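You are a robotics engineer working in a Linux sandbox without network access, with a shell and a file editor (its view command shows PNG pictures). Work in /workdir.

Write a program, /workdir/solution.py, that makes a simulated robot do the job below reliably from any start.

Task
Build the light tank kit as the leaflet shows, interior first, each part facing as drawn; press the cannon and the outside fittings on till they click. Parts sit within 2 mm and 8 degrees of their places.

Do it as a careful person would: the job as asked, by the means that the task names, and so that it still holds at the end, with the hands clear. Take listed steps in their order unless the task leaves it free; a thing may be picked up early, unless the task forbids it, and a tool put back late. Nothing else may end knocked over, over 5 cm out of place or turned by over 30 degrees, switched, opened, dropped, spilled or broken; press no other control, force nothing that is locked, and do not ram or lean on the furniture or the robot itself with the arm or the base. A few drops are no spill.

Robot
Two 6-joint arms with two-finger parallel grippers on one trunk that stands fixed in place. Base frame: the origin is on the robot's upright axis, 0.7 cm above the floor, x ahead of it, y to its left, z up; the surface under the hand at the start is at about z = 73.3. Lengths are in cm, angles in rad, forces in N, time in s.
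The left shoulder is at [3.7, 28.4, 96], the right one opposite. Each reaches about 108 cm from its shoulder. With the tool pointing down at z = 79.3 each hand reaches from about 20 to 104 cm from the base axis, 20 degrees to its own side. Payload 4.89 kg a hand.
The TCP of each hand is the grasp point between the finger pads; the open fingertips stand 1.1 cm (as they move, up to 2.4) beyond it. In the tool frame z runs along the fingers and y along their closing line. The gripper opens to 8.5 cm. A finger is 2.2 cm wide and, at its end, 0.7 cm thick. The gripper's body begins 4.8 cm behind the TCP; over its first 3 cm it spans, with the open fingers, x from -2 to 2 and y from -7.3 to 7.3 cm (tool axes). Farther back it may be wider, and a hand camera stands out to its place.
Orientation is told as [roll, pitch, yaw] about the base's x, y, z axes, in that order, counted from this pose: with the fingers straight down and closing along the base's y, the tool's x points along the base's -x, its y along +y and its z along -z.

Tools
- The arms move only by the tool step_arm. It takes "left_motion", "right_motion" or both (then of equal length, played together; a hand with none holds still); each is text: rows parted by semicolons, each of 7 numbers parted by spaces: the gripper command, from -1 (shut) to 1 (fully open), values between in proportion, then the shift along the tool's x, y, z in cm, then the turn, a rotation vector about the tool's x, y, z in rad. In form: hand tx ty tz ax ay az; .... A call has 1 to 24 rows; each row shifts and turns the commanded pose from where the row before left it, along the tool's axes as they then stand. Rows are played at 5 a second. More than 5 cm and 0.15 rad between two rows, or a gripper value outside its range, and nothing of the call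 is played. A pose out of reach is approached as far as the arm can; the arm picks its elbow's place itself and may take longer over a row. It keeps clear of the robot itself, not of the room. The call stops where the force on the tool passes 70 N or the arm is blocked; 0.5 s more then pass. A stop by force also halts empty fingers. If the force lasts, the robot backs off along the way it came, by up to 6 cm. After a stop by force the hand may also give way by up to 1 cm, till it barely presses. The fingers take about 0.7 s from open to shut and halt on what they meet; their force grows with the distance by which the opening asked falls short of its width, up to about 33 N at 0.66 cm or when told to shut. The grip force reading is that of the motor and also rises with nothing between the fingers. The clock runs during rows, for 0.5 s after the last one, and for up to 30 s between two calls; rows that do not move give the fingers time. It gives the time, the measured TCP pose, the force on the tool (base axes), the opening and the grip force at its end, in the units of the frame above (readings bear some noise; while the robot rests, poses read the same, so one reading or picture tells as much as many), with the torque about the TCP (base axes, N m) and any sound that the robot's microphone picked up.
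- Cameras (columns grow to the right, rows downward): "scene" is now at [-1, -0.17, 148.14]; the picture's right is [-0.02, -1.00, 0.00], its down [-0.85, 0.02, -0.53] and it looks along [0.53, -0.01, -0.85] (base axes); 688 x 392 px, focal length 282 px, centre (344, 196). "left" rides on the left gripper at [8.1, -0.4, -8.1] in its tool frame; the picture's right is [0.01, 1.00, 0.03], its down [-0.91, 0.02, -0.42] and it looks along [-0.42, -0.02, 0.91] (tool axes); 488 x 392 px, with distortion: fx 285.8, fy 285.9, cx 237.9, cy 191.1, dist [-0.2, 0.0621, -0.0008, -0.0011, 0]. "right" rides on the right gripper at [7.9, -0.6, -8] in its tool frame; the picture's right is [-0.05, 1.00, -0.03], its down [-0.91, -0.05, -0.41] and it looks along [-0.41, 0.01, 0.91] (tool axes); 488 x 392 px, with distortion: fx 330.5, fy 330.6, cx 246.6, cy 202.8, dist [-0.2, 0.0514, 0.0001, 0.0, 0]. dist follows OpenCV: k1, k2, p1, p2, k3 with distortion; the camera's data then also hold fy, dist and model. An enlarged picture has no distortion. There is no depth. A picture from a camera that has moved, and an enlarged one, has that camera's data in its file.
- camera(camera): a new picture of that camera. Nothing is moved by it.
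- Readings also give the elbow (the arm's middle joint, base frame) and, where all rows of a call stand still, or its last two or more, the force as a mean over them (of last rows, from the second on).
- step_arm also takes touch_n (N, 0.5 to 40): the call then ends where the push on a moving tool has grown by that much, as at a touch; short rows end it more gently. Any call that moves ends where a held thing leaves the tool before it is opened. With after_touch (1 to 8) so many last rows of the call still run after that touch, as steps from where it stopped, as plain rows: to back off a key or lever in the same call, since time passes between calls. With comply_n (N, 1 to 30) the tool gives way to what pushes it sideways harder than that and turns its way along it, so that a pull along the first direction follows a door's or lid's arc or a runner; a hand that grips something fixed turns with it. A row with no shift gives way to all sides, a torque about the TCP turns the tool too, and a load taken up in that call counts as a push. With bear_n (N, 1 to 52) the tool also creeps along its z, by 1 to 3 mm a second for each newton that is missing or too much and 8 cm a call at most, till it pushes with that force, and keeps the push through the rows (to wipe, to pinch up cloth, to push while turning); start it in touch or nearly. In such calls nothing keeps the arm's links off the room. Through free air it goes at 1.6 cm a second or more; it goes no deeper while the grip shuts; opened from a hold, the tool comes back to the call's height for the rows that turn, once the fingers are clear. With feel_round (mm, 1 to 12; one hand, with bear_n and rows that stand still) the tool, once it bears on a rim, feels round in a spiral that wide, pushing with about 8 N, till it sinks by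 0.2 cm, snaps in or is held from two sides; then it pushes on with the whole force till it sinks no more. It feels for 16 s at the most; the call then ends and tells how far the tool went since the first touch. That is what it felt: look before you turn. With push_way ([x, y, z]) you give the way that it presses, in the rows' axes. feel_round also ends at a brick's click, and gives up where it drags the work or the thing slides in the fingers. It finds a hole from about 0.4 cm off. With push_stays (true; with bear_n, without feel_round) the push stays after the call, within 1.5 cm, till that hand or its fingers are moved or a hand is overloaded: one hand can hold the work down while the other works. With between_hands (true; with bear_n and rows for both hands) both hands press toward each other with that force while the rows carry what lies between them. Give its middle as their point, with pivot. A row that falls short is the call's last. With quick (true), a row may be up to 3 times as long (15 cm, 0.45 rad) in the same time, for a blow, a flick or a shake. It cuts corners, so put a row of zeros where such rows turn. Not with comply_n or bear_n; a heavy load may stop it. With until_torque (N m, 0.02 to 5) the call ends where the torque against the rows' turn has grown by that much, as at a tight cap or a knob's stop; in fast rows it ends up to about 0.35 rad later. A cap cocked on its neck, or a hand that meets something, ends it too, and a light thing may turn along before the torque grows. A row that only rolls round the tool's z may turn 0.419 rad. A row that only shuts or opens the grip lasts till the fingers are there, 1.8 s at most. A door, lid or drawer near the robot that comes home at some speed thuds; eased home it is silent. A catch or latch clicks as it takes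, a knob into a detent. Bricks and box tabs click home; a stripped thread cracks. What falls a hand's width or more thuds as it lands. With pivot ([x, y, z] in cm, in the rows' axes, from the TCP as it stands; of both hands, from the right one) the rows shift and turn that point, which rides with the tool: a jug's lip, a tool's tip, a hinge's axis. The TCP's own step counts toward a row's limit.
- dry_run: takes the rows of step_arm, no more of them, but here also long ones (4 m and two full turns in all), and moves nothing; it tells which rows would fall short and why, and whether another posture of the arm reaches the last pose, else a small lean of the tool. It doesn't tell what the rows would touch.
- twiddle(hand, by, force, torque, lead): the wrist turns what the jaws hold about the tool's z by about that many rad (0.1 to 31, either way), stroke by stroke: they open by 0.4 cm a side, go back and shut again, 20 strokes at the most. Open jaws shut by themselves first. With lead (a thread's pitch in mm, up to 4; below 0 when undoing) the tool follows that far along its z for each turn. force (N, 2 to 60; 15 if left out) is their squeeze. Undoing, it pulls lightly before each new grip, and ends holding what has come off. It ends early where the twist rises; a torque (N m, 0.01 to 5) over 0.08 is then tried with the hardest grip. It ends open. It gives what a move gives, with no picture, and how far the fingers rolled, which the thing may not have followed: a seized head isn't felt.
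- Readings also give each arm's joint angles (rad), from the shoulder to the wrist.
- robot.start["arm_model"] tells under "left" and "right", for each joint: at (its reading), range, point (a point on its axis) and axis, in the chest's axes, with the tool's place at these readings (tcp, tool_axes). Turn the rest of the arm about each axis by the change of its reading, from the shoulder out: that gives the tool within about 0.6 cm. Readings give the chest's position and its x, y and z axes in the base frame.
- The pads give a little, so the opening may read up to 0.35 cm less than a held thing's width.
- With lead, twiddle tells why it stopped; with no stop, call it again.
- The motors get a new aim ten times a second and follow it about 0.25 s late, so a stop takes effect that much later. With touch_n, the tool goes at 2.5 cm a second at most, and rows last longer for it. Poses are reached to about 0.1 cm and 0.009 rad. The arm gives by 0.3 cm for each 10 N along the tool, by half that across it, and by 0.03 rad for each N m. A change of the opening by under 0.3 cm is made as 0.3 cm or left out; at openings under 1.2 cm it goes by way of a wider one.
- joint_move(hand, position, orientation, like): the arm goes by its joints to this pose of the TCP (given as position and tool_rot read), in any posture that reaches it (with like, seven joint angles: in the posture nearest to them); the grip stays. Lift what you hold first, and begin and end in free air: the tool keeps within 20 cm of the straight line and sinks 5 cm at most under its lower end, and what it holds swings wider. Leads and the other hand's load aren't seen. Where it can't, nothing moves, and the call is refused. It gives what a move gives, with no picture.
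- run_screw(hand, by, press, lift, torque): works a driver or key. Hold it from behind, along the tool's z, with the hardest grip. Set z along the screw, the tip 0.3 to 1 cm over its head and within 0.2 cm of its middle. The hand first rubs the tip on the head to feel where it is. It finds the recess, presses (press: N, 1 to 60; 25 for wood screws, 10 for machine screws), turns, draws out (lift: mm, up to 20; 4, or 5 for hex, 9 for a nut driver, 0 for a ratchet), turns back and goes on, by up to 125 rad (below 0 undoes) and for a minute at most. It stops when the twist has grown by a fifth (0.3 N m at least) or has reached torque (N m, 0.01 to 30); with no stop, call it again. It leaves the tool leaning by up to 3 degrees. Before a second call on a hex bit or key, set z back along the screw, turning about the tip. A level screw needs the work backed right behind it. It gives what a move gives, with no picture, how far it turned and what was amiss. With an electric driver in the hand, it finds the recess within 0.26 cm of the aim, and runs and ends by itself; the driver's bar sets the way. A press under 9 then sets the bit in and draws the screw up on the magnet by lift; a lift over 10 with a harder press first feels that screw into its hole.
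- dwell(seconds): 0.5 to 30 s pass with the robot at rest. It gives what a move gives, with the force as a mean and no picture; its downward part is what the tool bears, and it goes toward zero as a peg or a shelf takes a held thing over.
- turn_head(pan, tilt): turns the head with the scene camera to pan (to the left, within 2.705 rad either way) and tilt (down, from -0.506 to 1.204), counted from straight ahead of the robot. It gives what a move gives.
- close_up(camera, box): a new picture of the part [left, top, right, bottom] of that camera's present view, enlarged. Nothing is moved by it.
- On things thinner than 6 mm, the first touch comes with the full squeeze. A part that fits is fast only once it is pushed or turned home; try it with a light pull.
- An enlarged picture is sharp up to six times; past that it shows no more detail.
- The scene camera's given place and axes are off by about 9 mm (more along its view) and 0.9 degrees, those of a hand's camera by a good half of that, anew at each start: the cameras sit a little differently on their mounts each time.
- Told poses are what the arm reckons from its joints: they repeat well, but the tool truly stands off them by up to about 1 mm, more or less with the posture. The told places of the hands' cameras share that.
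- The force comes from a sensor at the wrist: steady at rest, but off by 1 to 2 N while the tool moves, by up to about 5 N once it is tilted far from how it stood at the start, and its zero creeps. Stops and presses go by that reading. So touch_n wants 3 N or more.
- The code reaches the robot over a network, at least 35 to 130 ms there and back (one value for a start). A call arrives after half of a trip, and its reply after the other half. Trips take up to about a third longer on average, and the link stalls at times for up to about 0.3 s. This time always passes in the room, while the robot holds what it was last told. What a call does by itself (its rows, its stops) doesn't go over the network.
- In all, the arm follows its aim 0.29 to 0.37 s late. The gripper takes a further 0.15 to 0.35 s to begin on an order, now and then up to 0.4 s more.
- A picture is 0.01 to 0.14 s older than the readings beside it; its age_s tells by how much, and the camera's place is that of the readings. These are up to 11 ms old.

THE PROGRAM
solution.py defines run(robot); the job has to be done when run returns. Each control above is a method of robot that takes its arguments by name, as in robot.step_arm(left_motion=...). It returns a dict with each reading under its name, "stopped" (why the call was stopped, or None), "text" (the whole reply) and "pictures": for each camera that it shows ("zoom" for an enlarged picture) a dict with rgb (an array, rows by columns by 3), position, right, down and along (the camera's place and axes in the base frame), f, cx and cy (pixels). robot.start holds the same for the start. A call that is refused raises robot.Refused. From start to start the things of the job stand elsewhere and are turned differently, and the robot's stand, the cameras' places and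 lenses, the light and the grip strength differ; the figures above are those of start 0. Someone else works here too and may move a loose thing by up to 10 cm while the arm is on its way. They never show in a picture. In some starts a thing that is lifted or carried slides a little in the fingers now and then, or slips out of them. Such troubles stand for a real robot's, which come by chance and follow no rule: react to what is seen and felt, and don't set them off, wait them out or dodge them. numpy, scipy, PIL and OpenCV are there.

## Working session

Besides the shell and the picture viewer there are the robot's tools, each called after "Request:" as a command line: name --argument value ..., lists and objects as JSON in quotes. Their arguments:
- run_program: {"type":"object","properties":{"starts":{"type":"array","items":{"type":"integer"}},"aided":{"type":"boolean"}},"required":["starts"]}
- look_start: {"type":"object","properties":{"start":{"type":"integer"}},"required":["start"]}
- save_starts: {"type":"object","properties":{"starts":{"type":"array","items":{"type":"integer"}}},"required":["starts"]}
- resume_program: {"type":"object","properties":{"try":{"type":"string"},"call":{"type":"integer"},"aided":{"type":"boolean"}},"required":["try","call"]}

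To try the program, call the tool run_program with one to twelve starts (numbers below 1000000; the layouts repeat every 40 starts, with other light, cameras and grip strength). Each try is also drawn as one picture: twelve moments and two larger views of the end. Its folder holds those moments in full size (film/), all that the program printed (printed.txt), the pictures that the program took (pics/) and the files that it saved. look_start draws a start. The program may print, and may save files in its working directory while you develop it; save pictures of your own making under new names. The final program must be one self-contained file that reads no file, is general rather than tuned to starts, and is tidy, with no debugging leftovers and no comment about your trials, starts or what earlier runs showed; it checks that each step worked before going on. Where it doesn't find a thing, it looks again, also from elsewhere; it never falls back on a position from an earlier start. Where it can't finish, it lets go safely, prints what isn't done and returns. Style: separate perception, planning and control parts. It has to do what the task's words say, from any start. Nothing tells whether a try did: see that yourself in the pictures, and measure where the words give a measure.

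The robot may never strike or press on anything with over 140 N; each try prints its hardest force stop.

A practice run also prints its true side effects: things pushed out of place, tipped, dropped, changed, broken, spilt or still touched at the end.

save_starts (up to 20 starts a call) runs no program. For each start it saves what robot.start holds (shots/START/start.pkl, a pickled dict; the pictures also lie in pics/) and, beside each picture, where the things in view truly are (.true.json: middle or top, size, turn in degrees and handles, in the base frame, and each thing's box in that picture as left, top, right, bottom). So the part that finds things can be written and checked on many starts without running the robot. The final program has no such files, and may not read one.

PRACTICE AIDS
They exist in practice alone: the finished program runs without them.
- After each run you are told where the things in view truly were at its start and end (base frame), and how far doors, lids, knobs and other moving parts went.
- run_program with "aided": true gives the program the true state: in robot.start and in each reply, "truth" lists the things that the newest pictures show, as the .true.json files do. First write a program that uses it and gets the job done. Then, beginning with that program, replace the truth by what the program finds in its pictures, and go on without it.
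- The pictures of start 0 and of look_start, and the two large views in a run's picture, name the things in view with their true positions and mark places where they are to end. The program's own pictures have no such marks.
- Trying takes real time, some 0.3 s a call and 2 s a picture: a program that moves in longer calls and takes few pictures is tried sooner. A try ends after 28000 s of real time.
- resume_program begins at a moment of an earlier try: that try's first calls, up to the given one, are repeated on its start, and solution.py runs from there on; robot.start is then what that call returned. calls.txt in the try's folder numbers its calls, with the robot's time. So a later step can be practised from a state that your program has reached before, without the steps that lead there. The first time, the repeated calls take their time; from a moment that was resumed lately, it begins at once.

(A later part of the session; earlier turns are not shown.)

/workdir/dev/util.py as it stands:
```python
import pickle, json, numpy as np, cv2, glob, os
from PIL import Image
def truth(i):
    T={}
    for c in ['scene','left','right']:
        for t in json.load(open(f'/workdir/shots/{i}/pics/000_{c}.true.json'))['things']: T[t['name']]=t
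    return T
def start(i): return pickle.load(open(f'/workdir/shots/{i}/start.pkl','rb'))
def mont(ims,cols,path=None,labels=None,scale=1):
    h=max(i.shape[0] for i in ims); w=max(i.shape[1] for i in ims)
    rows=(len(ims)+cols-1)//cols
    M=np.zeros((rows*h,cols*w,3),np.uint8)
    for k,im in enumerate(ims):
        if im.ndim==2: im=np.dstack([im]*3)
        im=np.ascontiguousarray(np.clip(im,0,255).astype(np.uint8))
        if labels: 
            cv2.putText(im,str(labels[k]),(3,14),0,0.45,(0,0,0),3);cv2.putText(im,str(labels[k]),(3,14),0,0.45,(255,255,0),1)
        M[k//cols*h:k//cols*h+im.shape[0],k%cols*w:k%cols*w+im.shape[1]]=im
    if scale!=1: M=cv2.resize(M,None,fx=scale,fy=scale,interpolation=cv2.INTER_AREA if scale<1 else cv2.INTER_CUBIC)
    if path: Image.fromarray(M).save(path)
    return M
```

View /workdir/dev/v/sc0.png

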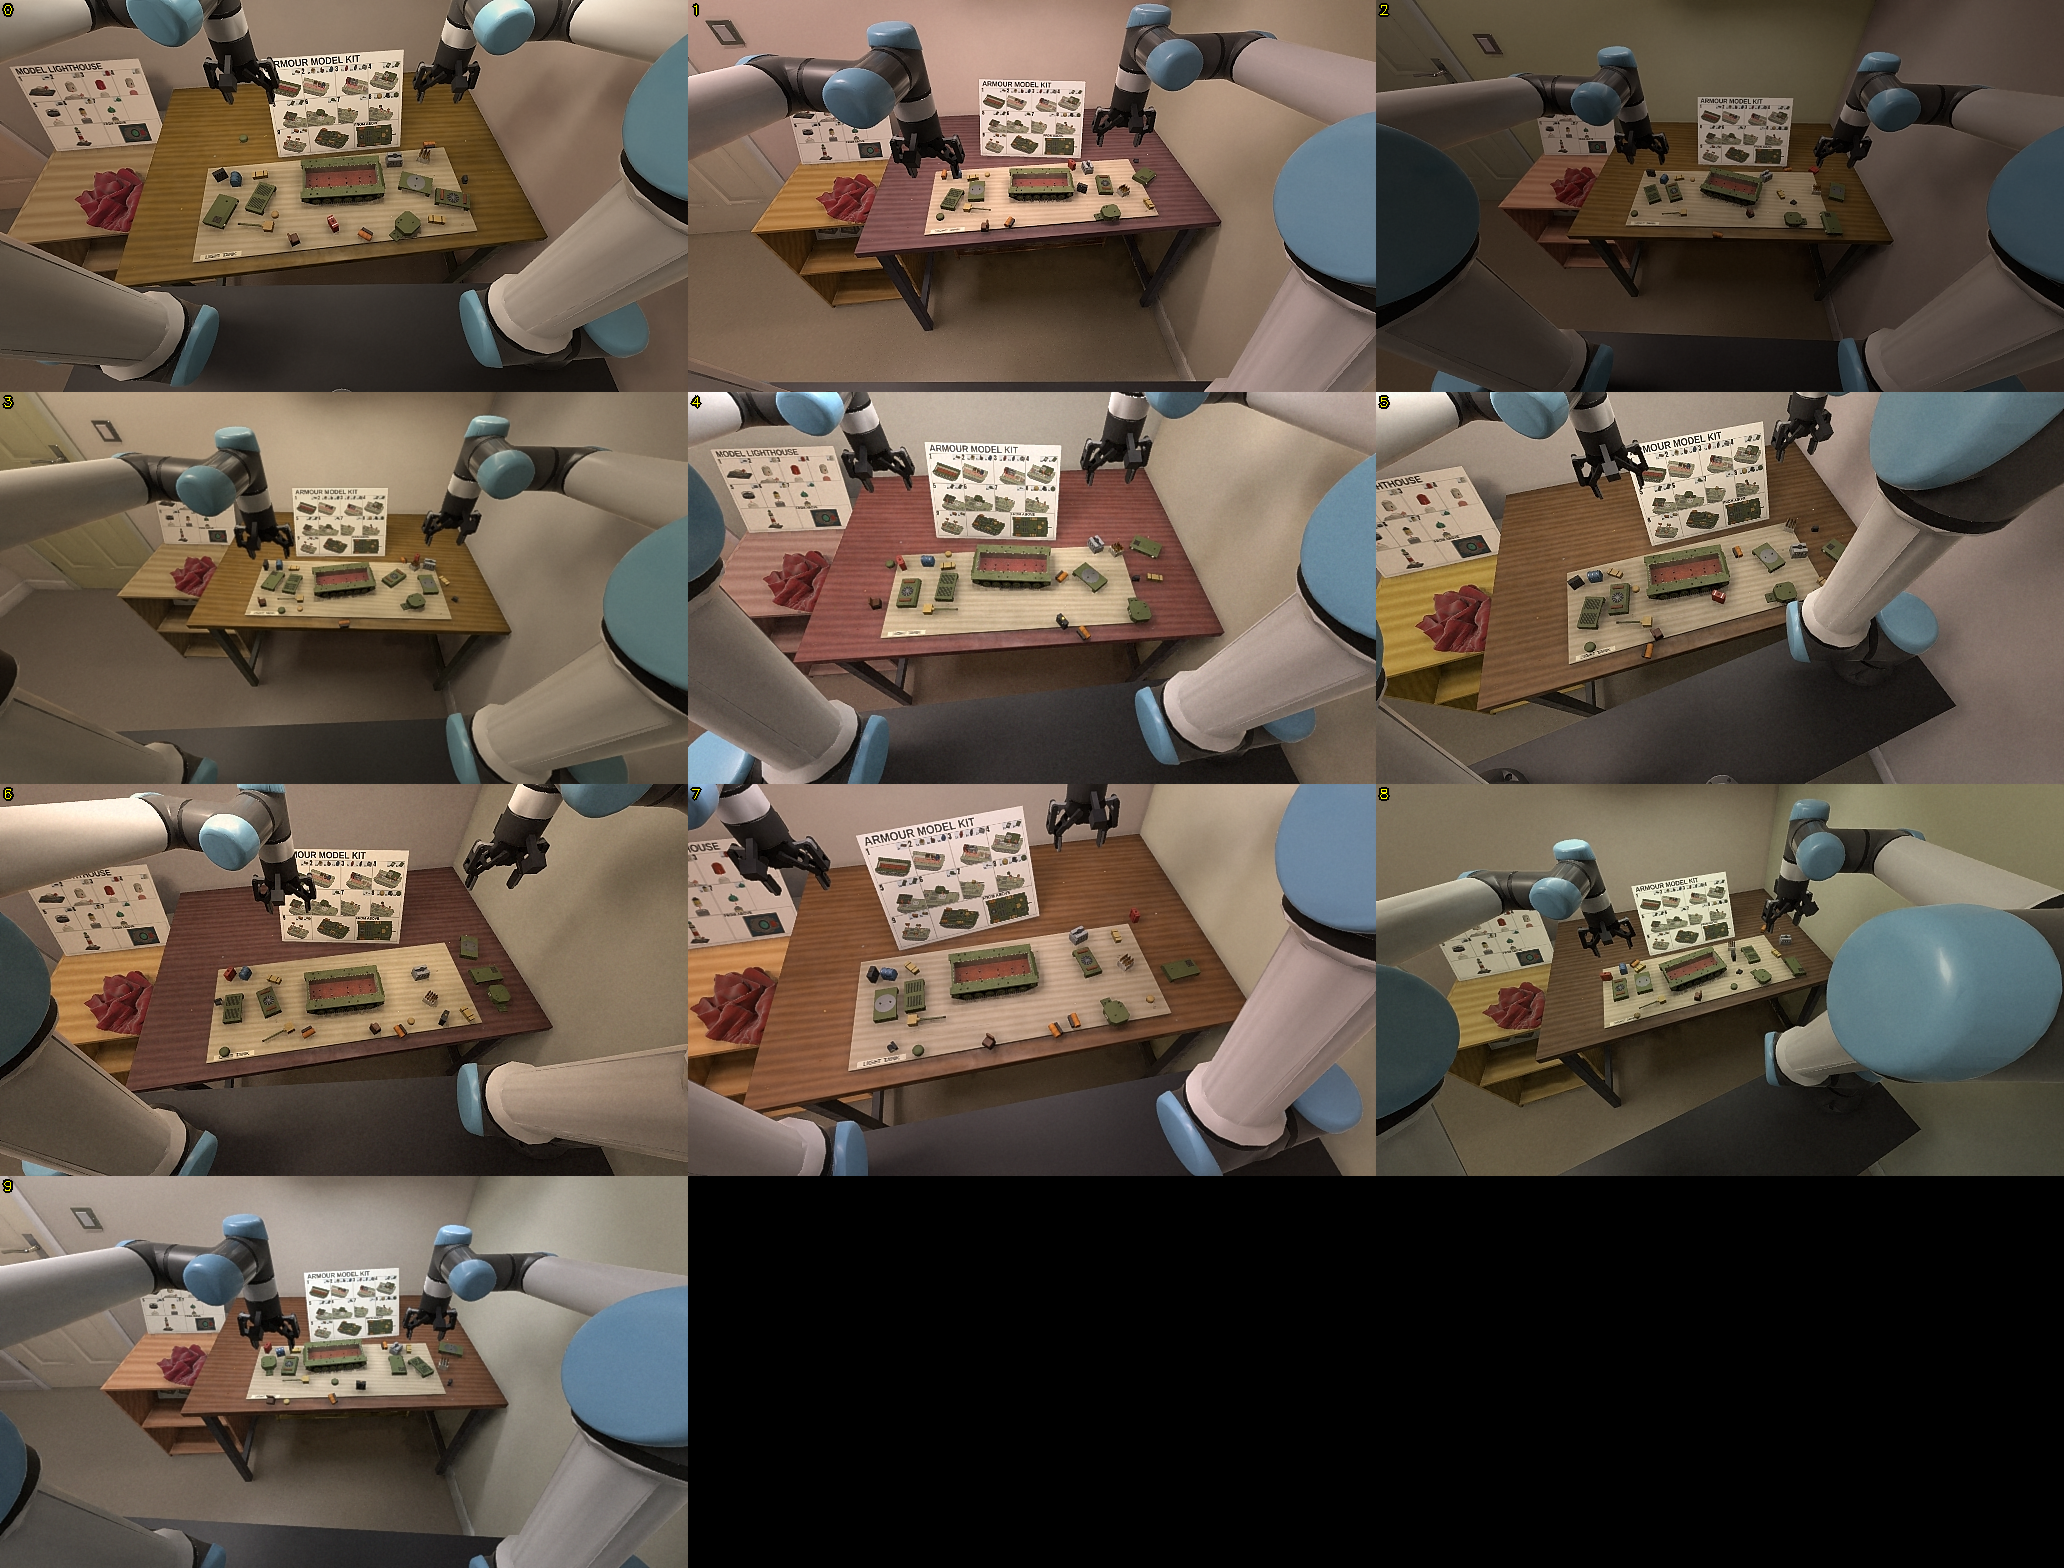

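```bash
cd /workdir; cat > solution.py <<'E'
import numpy as np
def run(robot):
    print([m for m in dir(robot) if not m.startswith('_')])
    print(robot.start.get('truth'))
    r=robot.step_arm(left_motion="1 0 4 0 0 0 0;1 0 4 0 0 0 0;1 0 4 0 0 0 0")
    print(r['text']); print(r.keys(), r['pictures'].keys())
    for b in [[268,45,410,160],[268,55,340,105],[335,55,407,105],[268,90,340,140],[335,85,407,135],[268,115,340,165],[335,110,407,160],[295,148,392,208],[195,160,290,240],[380,135,480,245],[280,205,380,255]]:
        r=robot.close_up(camera='scene',box=b)
        print(r['text'])
        print({k:(v if k!='rgb' else v.shape) for k,v in r['pictures']['zoom'].items()})
    r=robot.close_up(camera='left',box=[0,0,488,392])
    print({k:(v if k!='rgb' else v.shape) for k,v in r['pictures']['zoom'].items()})
    r=robot.close_up(camera='right',box=[200,0,400,200])
    print({k:(v if k!='rgb' else v.shape) for k,v in r['pictures']['zoom'].items()})
    r=robot.close_up(camera='right',box=[285,100,365,180])
    print({k:(v if k!='rgb' else v.shape) for k,v in r['pictures']['zoom'].items()})
    print(r.keys())
E
```

```text
(no output)
```

Request:
run_program --starts '[0]' --aided true

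```text
start 0: the program ran to its end; ended at 3 s after 15 calls; force stops 0; side effects: none; picture: runs/003_start0/film.png
truly, at the start (base frame, cm): tank lower hull middle [49.2, -0.6, 76.8], turned -86.0 degrees; model gearbox middle [50.2, 32.8, 75.9], turned -84.0 degrees; model seat middle [30.0, 13.0, 76.1], turned -64.0 degrees; shell bin middle [59.2, -27.7, 76.0], turned -26.0 degrees; model engine middle [57.5, -17.7, 76.0], turned 92.0 degrees; model radiator middle [51.7, 37.8, 76.0], turned 35.0 degrees; model fuel cell middle [34.3, 2.2, 75.9], turned 118.0 degrees; tank nose deck middle [39.3, 35.1, 75.4], turned -107.0 degrees; tank turret deck middle [48.4, -23.5, 75.4], turned 162.0 degrees; tank grille deck middle [43.6, 24.1, 75.1], turned -109.0 degrees; tank exhaust deck middle [42.9, -33.9, 75.5], turned 167.0 degrees; tank turret middle [33.3, -18.0, 75.9], turned 131.0 degrees; model cannon middle [34.5, 24.3, 75.1], turned 84.0 degrees; tank cupola middle [69.3, 34.2, 74.1], turned -116.0 degrees; model searchlight middle [50.6, -40.0, 74.4], turned -2.0 degrees; round tank hatch middle [38.2, 19.3, 74.8], turned 12.0 degrees
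truly, at the end (base frame, cm): tank lower hull middle [49.2, -0.6, 76.8], turned -86.0 degrees; model gearbox middle [50.2, 32.8, 75.9], turned -84.0 degrees; model seat middle [30.0, 13.0, 76.1], turned -64.0 degrees; shell bin middle [59.2, -27.7, 76.0], turned -26.0 degrees; model engine middle [57.5, -17.7, 76.0], turned 92.0 degrees; model radiator middle [51.7, 37.8, 76.0], turned 35.0 degrees; model fuel cell middle [34.3, 2.2, 75.9], turned 118.0 degrees; tank nose deck middle [39.3, 35.1, 75.4], turned -107.0 degrees; tank turret deck middle [48.4, -23.5, 75.4], turned 162.0 degrees; tank grille deck middle [43.6, 24.1, 75.1], turned -109.0 degrees; tank exhaust deck middle [42.9, -33.9, 75.5], turned 167.0 degrees; tank turret middle [33.3, -18.0, 75.9], turned 131.0 degrees; model cannon middle [34.5, 24.3, 75.1], turned 84.0 degrees; tank cupola middle [69.3, 34.2, 74.1], turned -116.0 degrees; model searchlight middle [50.6, -40.0, 74.4], turned -2.0 degrees; round tank hatch middle [38.2, 19.3, 74.8], turned 12.0 degrees
, 'along': array([ 0.5339, -0.0124, -0.8455]), 'f': 2209.5, 'cx': 657.6, 'cy': 635.0, 'age_s': 0.055, 'rgb': (392, 688, 3)}
7.84 times; it has an f, cx and cy of its own
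{'position': array([ -1.  ,  -0.18, 148.14]), 'right': array([-0.0231, -0.9997,  0.    ]), 'down': array([-0.8452,  0.0195, -0.5341]), 'along': array([ 0.5339, -0.0123, -0.8454]), 'f': 2209.5, 'cx': 132.3, 'cy': 674.2, 'age_s': 0.052, 'rgb': (392, 688, 3)}
6.53 times; it has an f, cx and cy of its own
{'position': array([ -1.  ,  -0.17, 148.14]), 'right': array([-0.0231, -0.9997,  0.    ]), 'down': array([-0.8452,  0.0195, -0.5341]), 'along': array([ 0.5339, -0.0123, -0.8455]), 'f': 1841.3, 'cx': 347.3, 'cy': 313.6, 'age_s': 0.039, 'rgb': (392, 688, 3)}
4.90 times; it has an f, cx and cy of its own
{'position': array([ -1.  ,  -0.17, 148.14]), 'right': array([-0.0231, -0.9997,  0.    ]), 'down': array([-0.8452,  0.0195, -0.5341]), 'along': array([ 0.5339, -0.0123, -0.8455]), 'f': 1381.0, 'cx': 841.4, 'cy': 176.4, 'age_s': 0.049, 'rgb': (392, 688, 3)}
3.56 times; it has an f, cx and cy of its own
{'position': array([ -1.  ,  -0.18, 148.14]), 'right': array([-0.0231, -0.9997,  0.    ]), 'down': array([-0.8452,  0.0196, -0.5341]), 'along': array([ 0.5339, -0.0123, -0.8455]), 'f': 1004.3, 'cx': 37.5, 'cy': 217.4, 'age_s': 0.055, 'rgb': (392, 688, 3)}
6.88 times; it has an f, cx and cy of its own
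{'position': array([ -1.  ,  -0.17, 148.14]), 'right': array([-0.0231, -0.9997,  0.    ]), 'down': array([-0.8452,  0.0195, -0.5341]), 'along': array([ 0.5339, -0.0124, -0.8455]), 'f': 1939.0, 'cx': 440.3, 'cy': -37.9, 'age_s': 0.032, 'rgb': (392, 688, 3)}
{'position': array([ 44.11,  32.  , 113.14]), 'right': array([-0.0099,  0.9995, -0.031 ]), 'down': array([0.9058, 0.0222, 0.4233]), 'along': array([ 0.4238, -0.0239, -0.9054]), 'f': 239.5, 'cx': 236.9, 'cy': 190.3, 'age_s': 0.023, 'rgb': (392, 488, 3)}
{'position': array([ 49.94, -25.82, 108.16]), 'right': array([0.0464, 0.9985, 0.0288]), 'down': array([ 0.9119, -0.0541,  0.4069]), 'along': array([ 0.4079,  0.0074, -0.913 ]), 'f': 566.2, 'cx': 137.5, 'cy': 396.4, 'age_s': 0.023, 'rgb': (392, 488, 3)}
{'position': array([ 49.94, -25.82, 108.16]), 'right': array([0.0464, 0.9985, 0.0288]), 'down': array([ 0.9119, -0.0542,  0.407 ]), 'along': array([ 0.4079,  0.0074, -0.913 ]), 'f': 1524.6, 'cx': -131.2, 'cy': 497.0, 'age_s': 0.023, 'rgb': (392, 488, 3)}
dict_keys(['stopped', 'text', '4.61 times; it has an f, cx and cy of its own', 'truth', 'pictures'])
```

```bash
cd /workdir; ls runs/003_start0 runs/003_start0/*/; head -c 5500 runs/003_start0/printed.txt; cat runs/003_start0/calls.txt; cd dev; python3 -c "
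from util import *
f=sorted(glob.glob('../runs/003_start0/pics/*zoom*.png'))
ims=[np.array(Image.open(x).convert('RGB')) for x in f]
mont(ims[:7],2,'v/a.png'); mont(ims[7:],2,'v/b.png')"
```

```text
runs/003_start0:
calls.txt
film
film.png
pics
printed.txt
solution.py

runs/003_start0/film/:
00_0s.png
01_0s.png
02_0s.png
03_0s.png
04_0s.png
05_0s.png
06_3s.png
07_3s.png
08_3s.png
09_3s.png
10_3s.png
11_3s.png

runs/003_start0/pics/:
000_left.json
000_left.png
000_right.json
000_right.png
000_scene.json
000_scene.png
002_zoom.json
002_zoom.png
003_zoom.json
003_zoom.png
004_zoom.json
004_zoom.png
005_zoom.json
005_zoom.png
006_zoom.json
006_zoom.png
007_zoom.json
007_zoom.png
008_zoom.json
008_zoom.png
009_zoom.json
009_zoom.png
010_zoom.json
010_zoom.png
011_zoom.json
011_zoom.png
012_zoom.json
012_zoom.png
013_zoom.json
013_zoom.png
014_zoom.json
014_zoom.png
015_zoom.json
015_zoom.png
['Refused', 'start']
[{'name': 'tank lower hull', 'centre': [49.2, -0.6, 76.8], 'size': [25.4, 14.3, 5.2], 'yaw': -86.0, 'tilt': 0, 'foot_top_z': [74.2, 79.4]}, {'name': 'model gearbox', 'centre': [50.2, 32.8, 75.9], 'size': [2.7, 3.6, 3.6], 'yaw': -84.0, 'tilt': 0, 'foot_top_z': [74.2, 77.7]}, {'name': 'model seat', 'centre': [30.0, 13.0, 76.1], 'size': [2.5, 2.7, 3.9], 'yaw': -64.0, 'tilt': 0, 'foot_top_z': [74.2, 78.0]}, {'name': 'shell bin', 'centre': [59.2, -27.7, 76.0], 'size': [3.6, 3.4, 3.8], 'yaw': -26.0, 'tilt': 0, 'foot_top_z': [74.2, 77.9]}, {'name': 'model engine', 'centre': [57.5, -17.7, 76.0], 'size': [5.0, 3.6, 3.7], 'yaw': 92.0, 'tilt': 0, 'foot_top_z': [74.2, 77.8]}, {'name': 'model radiator', 'centre': [51.7, 37.8, 76.0], 'size': [1.5, 3.8, 3.7], 'yaw': 35.0, 'tilt': 0, 'foot_top_z': [74.2, 77.8]}, {'name': 'model fuel cell', 'centre': [34.3, 2.2, 75.9], 'size': [1.7,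 3.8, 3.6], 'yaw': 118.0, 'tilt': 0, 'foot_top_z': [74.2, 77.7]}, {'name': 'tank nose deck', 'centre': [39.3, 35.1, 75.4], 'size': [6.1, 9.9, 2.5], 'yaw': -107.0, 'tilt': 0, 'foot_top_z': [74.2, 76.7]}, {'name': 'tank turret deck', 'centre': [48.4, -23.5, 75.4], 'size': [6.1, 9.9, 2.5], 'yaw': 162.0, 'tilt': 0, 'foot_top_z': [74.2, 76.7]}, {'name': 'tank grille deck', 'centre': [43.6, 24.1, 75.1], 'size': [5.4, 9.9, 1.9], 'yaw': -109.0, 'tilt': 0, 'foot_top_z': [74.2, 76.0]}, {'name': 'tank exhaust deck', 'centre': [42.9, -33.9, 75.5], 'size': [5.6, 9.9, 2.7], 'yaw': 167.0, 'tilt': 0, 'foot_top_z': [74.2, 76.8]}, {'name': 'tank turret', 'centre': [33.3, -18.0, 75.9], 'size': [8.9, 5.9, 3.5], 'yaw': 131.0, 'tilt': 0, 'foot_top_z': [74.2, 77.6]}, {'name': 'model cannon', 'centre': [34.5, 24.3, 75.1], 'size': [10.1, 2.7, 1.9], 'yaw': 84.0, 'tilt': 0, 'foot_top_z': [74.2, 76.0]}, {'name': 'tank cupola', 'centre': [69.3, 34.2, 74.1], 'size': [2.8, 2.8, 1.7], 'yaw': -116.0, 'tilt': 0, 'foot_top_z': [73.3, 74.9]}, {'name': 'model searchlight', 'centre': [50.6, -40.0, 74.4], 'size': [2.3, 1.5, 2.2], 'yaw': -2.0, 'tilt': 0, 'foot_top_z': [73.3, 75.5]}, {'name': 'round tank hatch', 'centre': [38.2, 19.3, 74.8], 'size': [2.2, 2.2, 1.4], 'yaw': 12.0, 'tilt': 0, 'foot_top_z': [74.2, 75.5]}]
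clock: 1.3
left_position: [52.14, 32.42, 104.93]
left_tool_rot: [-0.003, 0.0, 0.0]
left_contact_force: [0.4, -0.8, -0.4]
left_wrist_torque: [0.12, 0.04, 0.0]
left_opening: 8.51
left_grasp_force: 0.1
left_joint angles: [-0.086, -0.07, 0.0, 1.878, 1.81, 1.567, -0.086]
left_elbow: [3.11, 41.1, 138.42]
right_position: [57.85, -25.32, 100.2]
right_tool_rot: [0.0, 0.0, 0.0]
right_contact_force: [-0.2, -0.1, 0.3]
right_wrist_torque: [0.02, -0.03, 0.0]
right_opening: 8.51
right_grasp_force: 0.1
right_joint angles: [0.063, 0.143, 0.0, 1.784, 1.927, 1.571, 0.063]
right_elbow: [12.01, -40.89, 138.11]
left joints allow a turn about the tool's z of: [2.967, -3.142]
chest position: [-0.0, -0.0, 96.0]
chest axes: [[1.0, 0.0001, 0.0], [-0.0001, 1.0, 0.0], [0.0, 0.0, 1.0]]
head pan, tilt: [-0.023, 1.007]
dict_keys(['stopped', 'text', 'clock', 'left_position', 'left_tool_rot', 'left_contact_force', 'left_wrist_torque', 'left_opening', 'left_grasp_force', 'left_joint angles', 'left_elbow', 'right_position', 'right_tool_rot', 'right_contact_force', 'right_wrist_torque', 'right_opening', 'right_grasp_force', 'right_joint angles', 'right_elbow', "left joints allow a turn about the tool's z of", 'chest position', 'chest axes', 'head pan, tilt', 'truth', 'pictures']) dict_keys([])
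3.41 times; it has an f, cx and cy of its own
{'position': array([ -0.99,  -0.17, 148.14]), 'right': array([-0.023 , -0.9997,  0.    ]), 'down': array([-0.8452,  0.0195, -0.534 ]), 'along': array([ 0.5339, -0.0123, -0.8455]), 'f': 960.7, 'cx': 361.0, 'cy': 514.7, 'age_s': 0.031, 'rgb': (392, 688, 3)}
7.84 times; it has an f, cx and cy of its own
{'position': array([ -1.  ,  -0.18, 148.14]), 'right': array([-0.0231, -0.9997,  0.    ]), 'down': array([-0.8452,  0.0195, -0.5341]), 'along': array([ 0.5339, -0.0123, -0.8454]), 'f': 2209.5, 'cx': 657.6, 'cy': 1105.4, 'age_s': 0.051, 'rgb': (392, 688, 3)}
7.84 times; it has an f, cx and cy of its own
{'position': array([ -1.  ,  -0.17, 148.14]), 'right': array([-0.0231, -0.9997,  0.    ]), 'down': array([-0.8452,  0.0195, -0.534 ]), 'along': array([ 0.5339, -0.0123, -0.8455]), 'f': 2209.5, 'cx': 132.3, 'cy': 1105.4, 'age_s': 0.038, 'rgb': (392, 688, 3)}
7.84 times; it has an f, cx and cy of its own
{'position': array([ -1.  ,  -0.17, 148.14]), 'right': array([-0.0231, -0.9997,  0.    ]), 'down': array([-0.8452,  0.0195, -0.534 ]), 'along': array([ 0.5339, -0.0123, -0.8455]), 'f': 2209.5, 'cx': 657.6, 'cy': 831.0, 'age_s': 0.038, 'rgb': (392, 688, 3)}
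7.84 times; it has an f, cx and cy of its own
{'position': array([ -1.  ,  -0.18, 148.14]), 'right': array([-0.0231, -0.9997,  0.    ]), 'down': array([-0.8452,  0.0195, -0.5341]), 'along': array([ 0.5339, -0.0123, -0.8454]), 'f': 2209.5, 'cx': 132.3, 'cy': 870.2, 'age_s': 0.035, 'rgb': (392, 688, 3)}
7.84 times; it has an f, cx and cy of its own
{'position': array([ -1.  ,  -0.17, 148.14]), 'right': array([-0.0231, -0.9997,  0.    ]), 'down': array([-0.8452,  0.0195, -0.534 ]), 'along': array([ 0.5339, -0.0124, -0.8455]), 'f': 2209.5, 'cx': 657.6, 'cy': 635.0, 'age_s': 0.055, 'rgb': (392, 688, 3)}
7.84 times; it has an f, cx and cy of its own
{'position': array([ -1.  ,  -0.18, 148.14]), 'right': array([-0.0231, -0.9997,  0.    ]), 'down': array([-0.8452,  0.0195, -0.5341]), 'along': array([ 0.5339,1 1.3 s step_arm
2 1.4 s close_up
3 1.6 s close_up
4 1.7 s close_up
5 1.8 s close_up
6 1.9 s close_up
7 2.0 s close_up
8 2.1 s close_up
9 2.3 s close_up
10 2.4 s close_up
11 2.5 s close_up
12 2.6 s close_up
13 2.8 s close_up
14 2.9 s close_up
15 3.0 s close_up
```

View /workdir/dev/v/a.png

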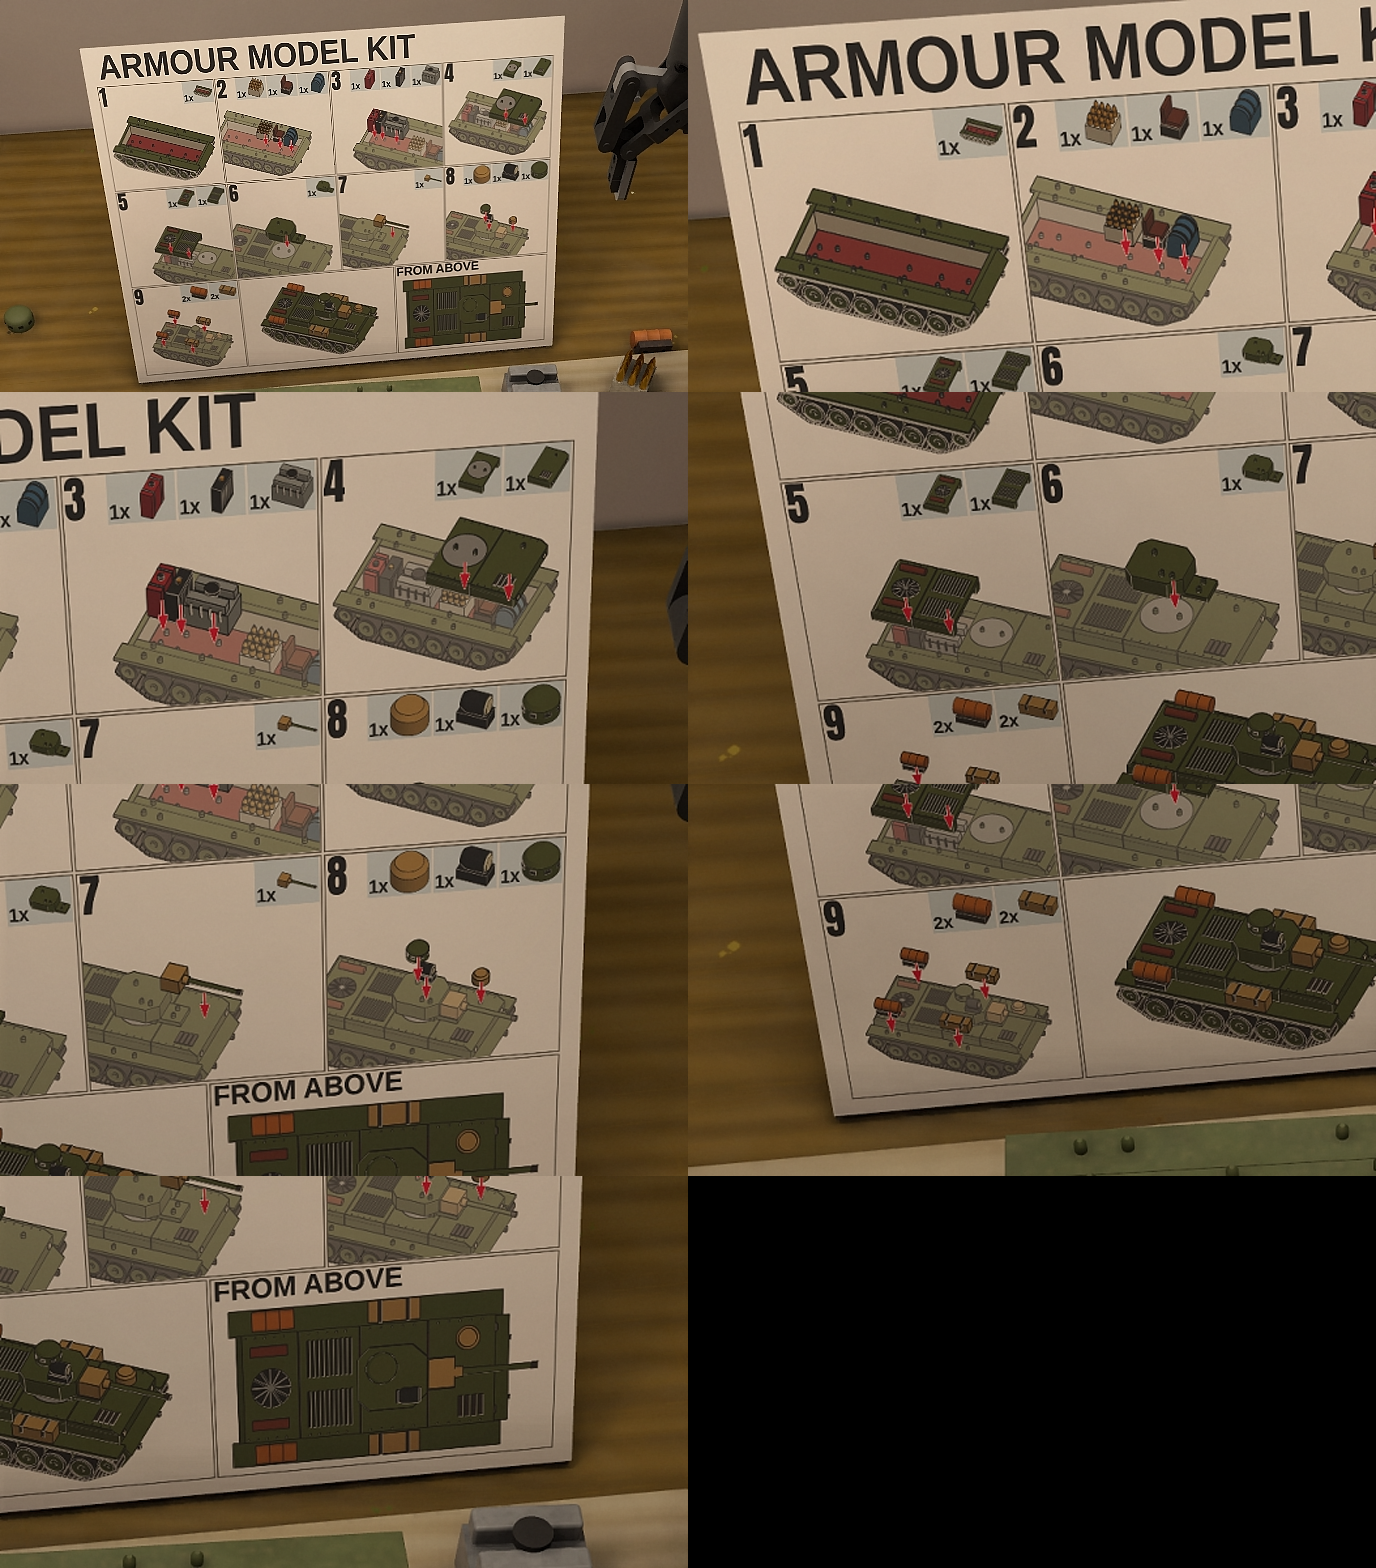

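View /workdir/dev/v/b.png

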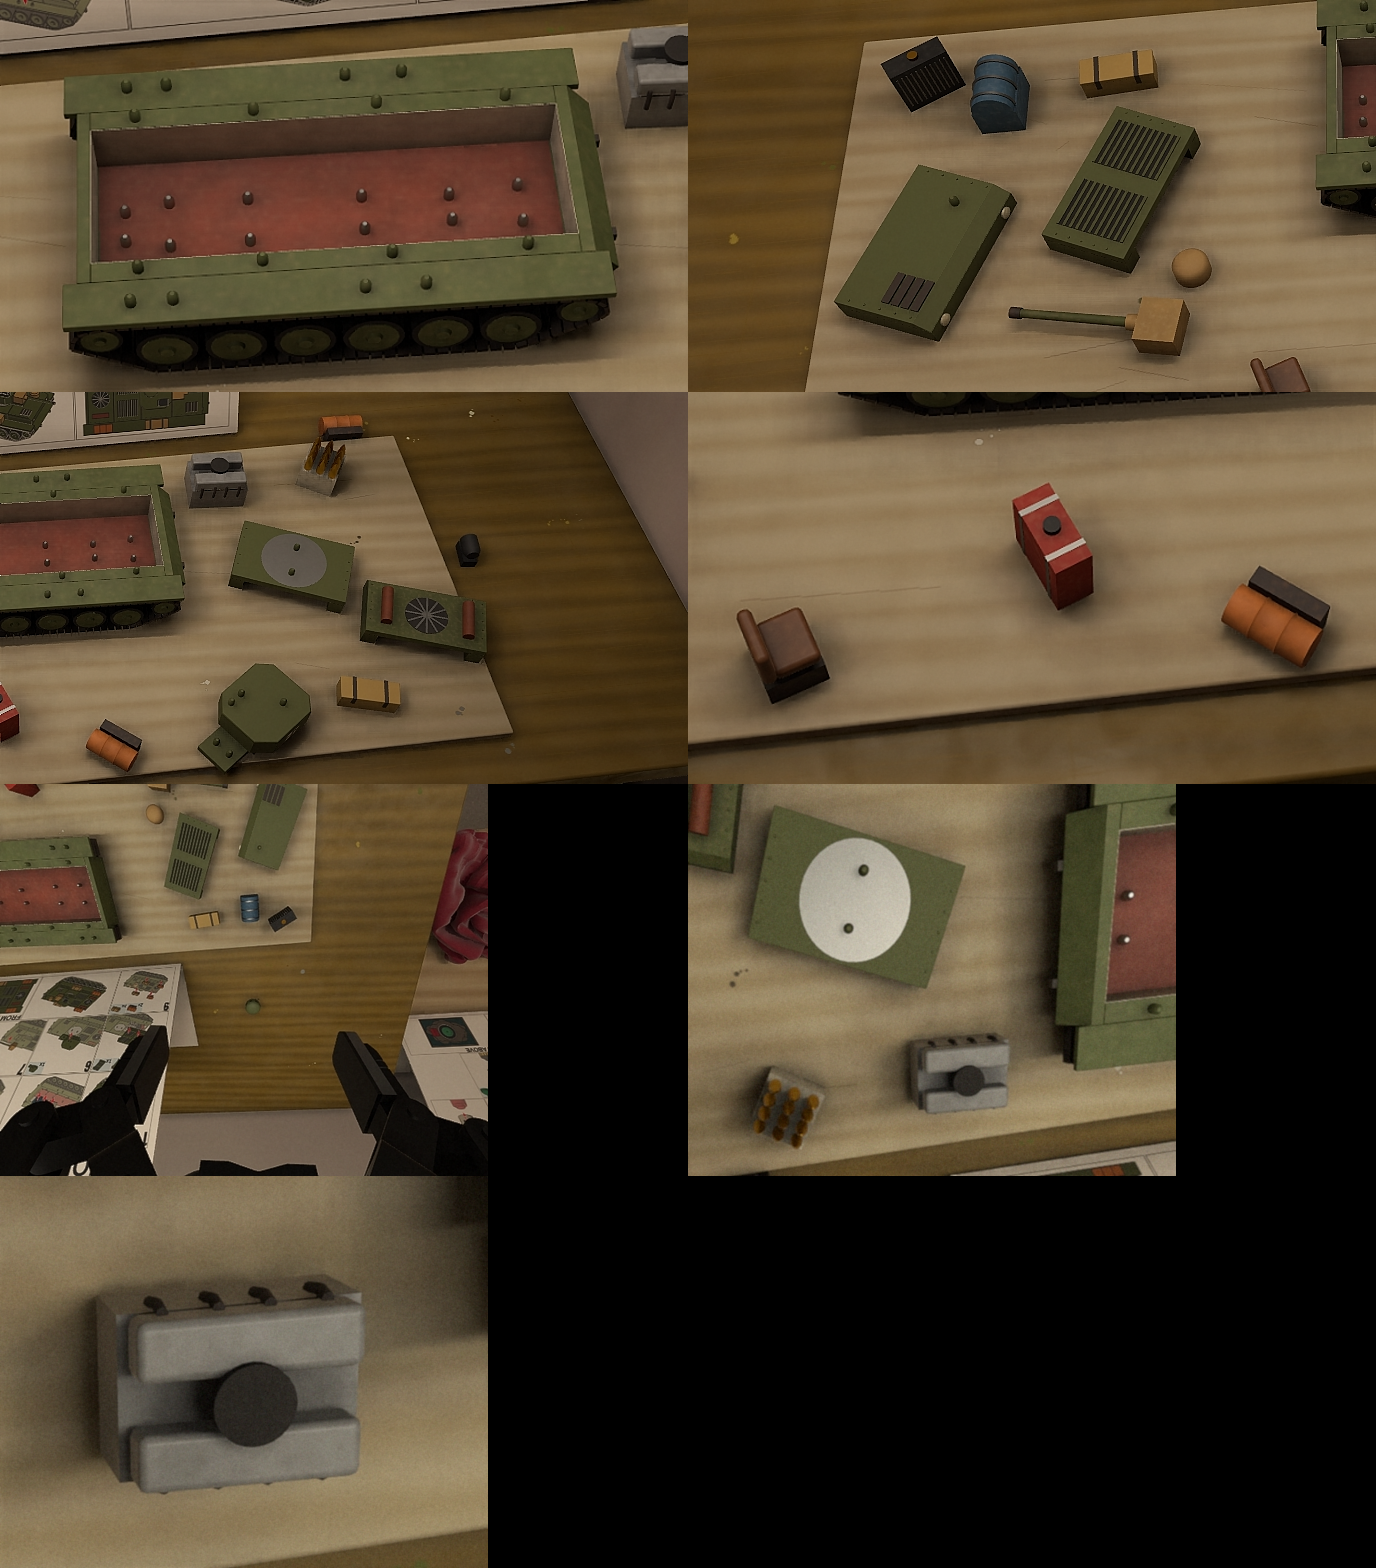

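View /workdir/runs/003_start0/film.png

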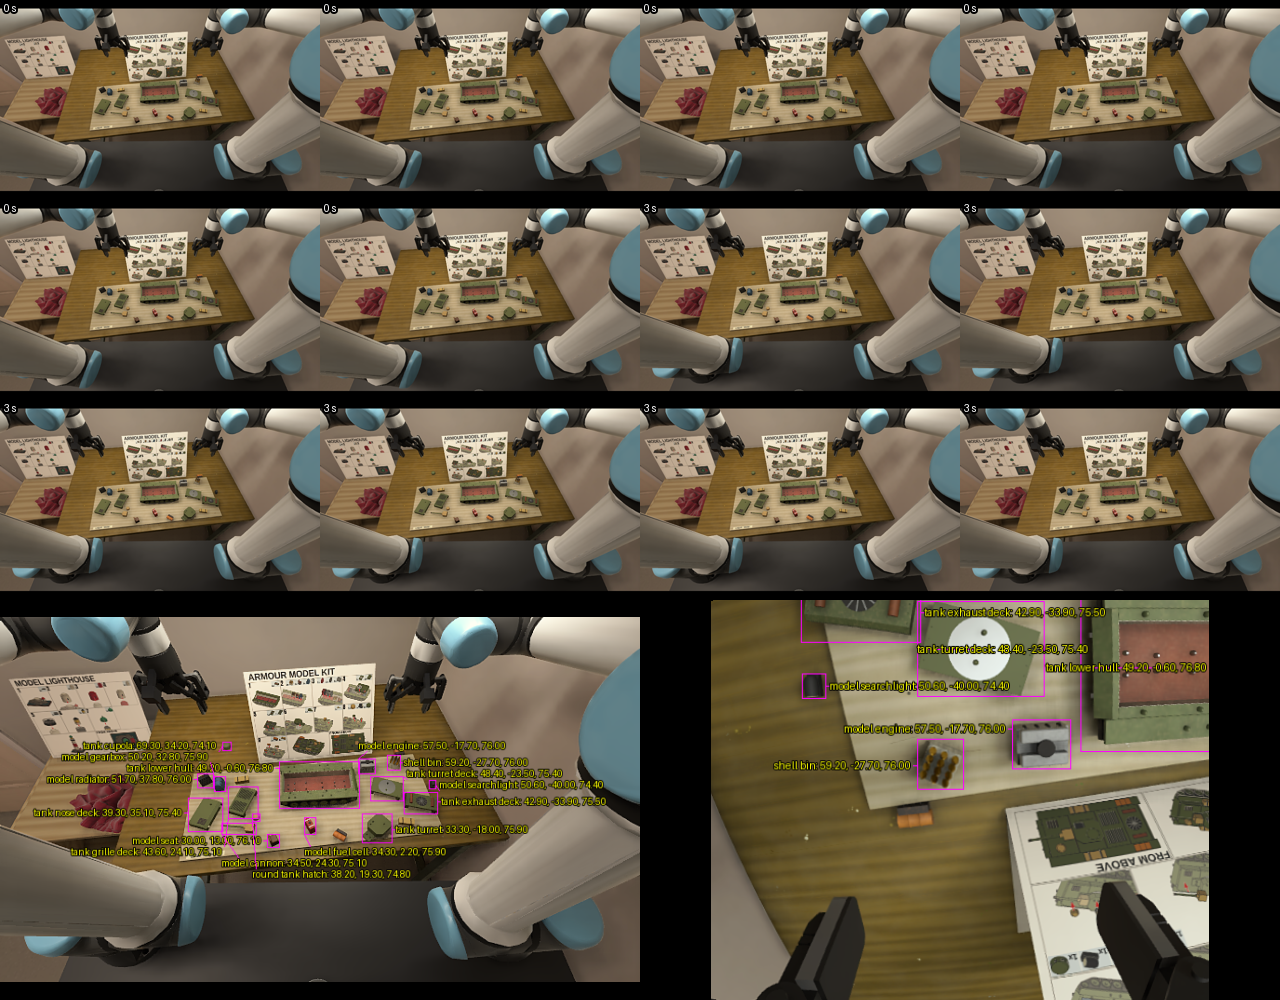

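```bash
cd /workdir/dev; python3 -c "
from util import *
L=[15,16,20,22,26,27,31,39,35]
mont([start(i)['pictures']['scene']['rgb'] for i in L],3,f'v/a.png',L)
for i in range(0,40,1):
    s=start(i); p=s['pictures']
    print(i,s['left_position'],s['left_tool_rot'],s['right_position'],s['right_tool_rot'],s['head pan, tilt'],p['scene']['position'],p['scene']['f'],p['left']['f'],p['right']['f'])
"
```

```text
0 [52.19, 20.44, 104.96] [0.0, 0.0, 0.0] [57.85, -25.34, 100.19] [0.0, 0.0, 0.0] [-0.023, 1.007] [ -1.    -0.17 148.14] 281.8 285.8 330.5
1 [51.31, 22.62, 107.65] [0.0, 0.0, 0.0] [63.27, -21.67, 107.61] [0.0, 0.0, 0.0] [0.0, 0.782] [ 4.6000e-01 -1.0000e-02  1.5003e+02] 295.4 296.2 321.0
2 [57.71, 24.94, 103.27] [0.0, 0.002, 0.0] [59.25, -32.56, 102.14] [0.002, -0.002, -0.002] [0.028, 0.84] [1.2000e-01 2.4000e-01 1.4952e+02] 238.2 297.1 342.9
3 [53.22, 17.67, 105.27] [-0.002, -0.002, -0.003] [56.41, -32.4, 106.35] [0.0, 0.0, -0.002] [-0.037, 0.846] [ 8.0000e-02 -3.2000e-01  1.4946e+02] 237.5 300.0 312.3
4 [64.36, 27.04, 102.49] [0.0, 0.0, 0.0] [56.1, -26.21, 106.98] [0.0, 0.002, 0.0] [-0.072, 0.974] [ -0.77  -0.55 148.41] 288.2 339.1 307.6
5 [56.07, -0.76, 104.62] [0.0, 0.0, 0.002] [54.74, -46.26, 102.41] [0.0, 0.0, 0.0] [-0.391, 1.028] [ -1.71  -2.84 147.99] 281.1 345.9 339.5
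6 [54.96, 11.33, 100.94] [0.0, 0.0, 0.002] [49.34, -34.92, 110.64] [0.0, -0.002, 0.0] [-0.049, 1.007] [ -1.01  -0.37 148.15] 268.4 348.4 327.0
7 [59.25, 35.26, 103.2] [0.0, 0.0, 0.0] [61.95, -22.33, 104.31] [0.0, 0.0, 0.0] [-0.168, 0.977] [ -0.89  -1.3  148.38] 325.8 316.4 350.1
8 [62.88, 1.46, 100.22] [0.0, 0.0, 0.0] [43.99, -45.91, 107.41] [-0.002, -0.002, 0.002] [-0.449, 0.85] [ -0.8   -3.77 149.43] 243.8 322.9 299.1
9 [51.87, 21.37, 106.43] [0.0, 0.0, 0.002] [63.6, -21.37, 102.05] [0.0, 0.0, 0.0] [0.049, 0.805] [  0.32   0.43 149.83] 256.6 315.8 352.5
10 [57.74, 33.59, 103.52] [0.0, 0.0, 0.0] [53.54, -16.6, 104.91] [-0.002, 0.0, 0.0] [-0.091, 0.899] [ -0.28  -0.76 149.01] 303.2 343.6 312.2
11 [59.92, 25.72, 102.07] [0.0, -0.002, 0.0] [65.89, -18.64, 104.36] [0.0, 0.0, 0.002] [-0.061, 0.901] [ -0.28  -0.51 149.  ] 294.1 359.7 327.7
12 [52.12, 31.27, 106.88] [0.0, -0.002, 0.0] [60.42, -21.02, 107.89] [0.0, 0.0, 0.0] [-0.059, 0.976] [ -0.78  -0.46 148.39] 312.7 330.2 287.2
13 [58.31, 23.16, 109.51] [0.0, 0.0, 0.0] [62.57, -22.78, 100.81] [0.0, 0.0, 0.0] [-0.045, 0.808] [  0.3   -0.4  149.79] 292.6 297.1 336.9
14 [56.27, 19.26, 103.78] [0.0, 0.002, -0.001] [52.17, -20.55, 109.41] [0.002, 0.0, -0.002] [0.012, 0.82] [2.4000e-01 1.1000e-01 1.4969e+02] 243.1 301.5 300.5
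15 [66.83, 43.53, 104.2] [0.0, 0.0, 0.0] [62.39, -15.67, 101.97] [0.002, 0.0, 0.0] [0.017, 0.998] [-9.2000e-01  1.3000e-01  1.4822e+02] 279.0 342.7 314.1
16 [59.07, 17.12, 105.42] [0.0, -0.002, 0.0] [60.63, -34.27, 102.54] [0.0, 0.0, 0.0] [0.021, 1.014] [ -1.05   0.15 148.09] 243.4 339.9 334.6
17 [55.69, 6.71, 108.83] [0.0, 0.0, 0.0] [58.85, -44.56, 104.85] [0.0, -0.002, 0.002] [-0.255, 0.976] [ -1.02  -1.98 148.39] 270.4 329.5 348.2
18 [59.28, 24.17, 105.14] [0.0, 0.0, -0.001] [69.39, -36.66, 105.67] [0.0, 0.0, 0.0] [-0.347, 0.82] [ -0.29  -3.01 149.68] 234.0 310.6 344.2
19 [61.52, 31.05, 100.79] [0.0, 0.002, 0.0] [58.11, -15.41, 105.22] [0.0, 0.0, 0.0] [0.014, 0.916] [-3.6000e-01  1.2000e-01  1.4887e+02] 268.1 326.8 314.7
20 [55.38, 8.72, 109.28] [0.0, 0.0, 0.0] [55.13, -28.0, 104.77] [-0.002, -0.002, 0.002] [-0.175, 1.059] [ -1.5   -1.25 147.76] 236.3 345.1 317.2
21 [61.68, 23.43, 108.35] [0.0, 0.0, 0.0] [64.31, -22.16, 109.65] [0.0, 0.0, 0.0] [-0.035, 0.841] [ 1.100e-01 -3.100e-01  1.495e+02] 286.1 302.4 288.0
22 [60.7, 32.2, 108.56] [0.0, 0.0, 0.002] [59.57, -19.29, 106.94] [0.0, 0.0, -0.001] [-0.22, 1.014] [ -1.23  -1.65 148.1 ] 310.2 299.8 349.7
23 [61.31, 21.33, 109.5] [-0.002, -0.002, 0.002] [53.44, -37.16, 108.91] [0.0, 0.0, -0.002] [-0.154, 1.005] [ -1.06  -1.16 148.16] 290.1 308.9 355.2
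24 [63.27, 27.38, 108.47] [0.0, 0.0, 0.0] [62.59, -28.43, 107.0] [0.0, -0.002, 0.0] [-0.017, 0.995] [-9.1000e-01 -1.3000e-01  1.4823e+02] 277.5 332.6 319.8
25 [53.47, 16.78, 108.17] [-0.002, 0.003, -0.002] [59.74, -22.93, 105.08] [0.0, 0.0, 0.0] [-0.051, 0.826] [  0.19  -0.45 149.63] 320.6 331.2 303.0
26 [55.34, 8.87, 102.75] [0.0, 0.0, 0.0] [67.75, -38.35, 100.83] [0.002, 0.0, 0.0] [-0.234, 1.056] [ -1.56  -1.68 147.79] 312.5 336.1 337.0
27 [57.48, 31.74, 105.2] [-0.002, 0.0, 0.001] [53.92, -15.22, 100.76] [0.0, 0.0, 0.002] [0.136, 0.852] [-3.0000e-02  1.1800e+00  1.4941e+02] 261.7 289.1 346.6
28 [60.11, 26.79, 108.92] [0.0, 0.0, -0.001] [58.99, -18.46, 108.23] [0.0, 0.0, -0.002] [-0.042, 0.897] [ -0.23  -0.34 149.03] 261.2 312.7 351.8
29 [55.89, 4.26, 106.91] [0.0, 0.0, 0.0] [48.75, -38.03, 106.52] [0.002, 0.0, 0.0] [-0.206, 1.014] [ -1.2   -1.55 148.1 ] 242.8 333.4 305.3
30 [67.07, 29.08, 106.1] [0.0, 0.0, 0.0] [68.35, -34.99, 100.32] [0.0, 0.0, 0.0] [-0.038, 0.935] [ -0.5   -0.31 148.7 ] 276.5 304.3 342.1
31 [68.08, 25.55, 102.4] [0.0, 0.0, 0.002] [60.42, -29.56, 109.22] [0.0, 0.0, 0.002] [-0.087, 0.784] [  0.42  -0.78 150.02] 236.5 297.2 314.3
32 [60.55, 35.19, 102.67] [-0.002, 0.0, 0.0] [57.5, -18.53, 101.12] [0.0, 0.0, 0.0] [-0.152, 0.986] [ -0.93  -1.18 148.31] 288.3 312.5 330.9
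33 [69.1, 30.63, 102.16] [0.0, 0.0, 0.0] [50.85, -23.6, 111.19] [0.002, -0.004, 0.0] [-0.106, 0.946] [ -0.6   -0.86 148.63] 277.1 349.6 345.5
34 [54.24, 14.13, 99.72] [0.0, 0.0, 0.0] [61.59, -34.86, 107.39] [0.0, 0.0, 0.0] [-0.194, 1.019] [ -1.24  -1.45 148.05] 288.8 322.6 295.6
35 [52.15, 20.49, 105.6] [-0.002, 0.0, 0.002] [63.95, -25.86, 106.78] [0.0, 0.0, 0.0] [0.003, 0.787] [4.3000e-01 4.0000e-02 1.4999e+02] 234.6 317.9 297.0
36 [69.45, 28.36, 102.95] [0.0, 0.0, -0.002] [67.21, -33.66, 108.07] [0.0, 0.0, -0.002] [-0.14, 0.834] [ 7.0000e-02 -1.2300e+00  1.4956e+02] 269.6 321.2 337.5
37 [69.61, 29.82, 104.05] [0.0, 0.0, 0.0] [62.35, -22.07, 107.58] [0.0, 0.0, 0.001] [-0.065, 0.859] [-1.0000e-02 -5.5000e-01  1.4935e+02] 255.4 338.1 295.1
38 [57.91, 17.78, 107.95] [0.0, -0.002, 0.0] [52.39, -19.93, 105.65] [0.002, 0.002, -0.002] [-0.007, 0.853] [ 3.0000e-02 -5.0000e-02  1.4939e+02] 253.6 308.1 360.1
39 [61.86, 29.09, 101.31] [0.0, 0.0, 0.0] [65.4, -31.86, 109.65] [0.0, 0.0, -0.002] [0.11, 0.85] [  0.     0.94 149.43] 244.9 321.9 333.4
```

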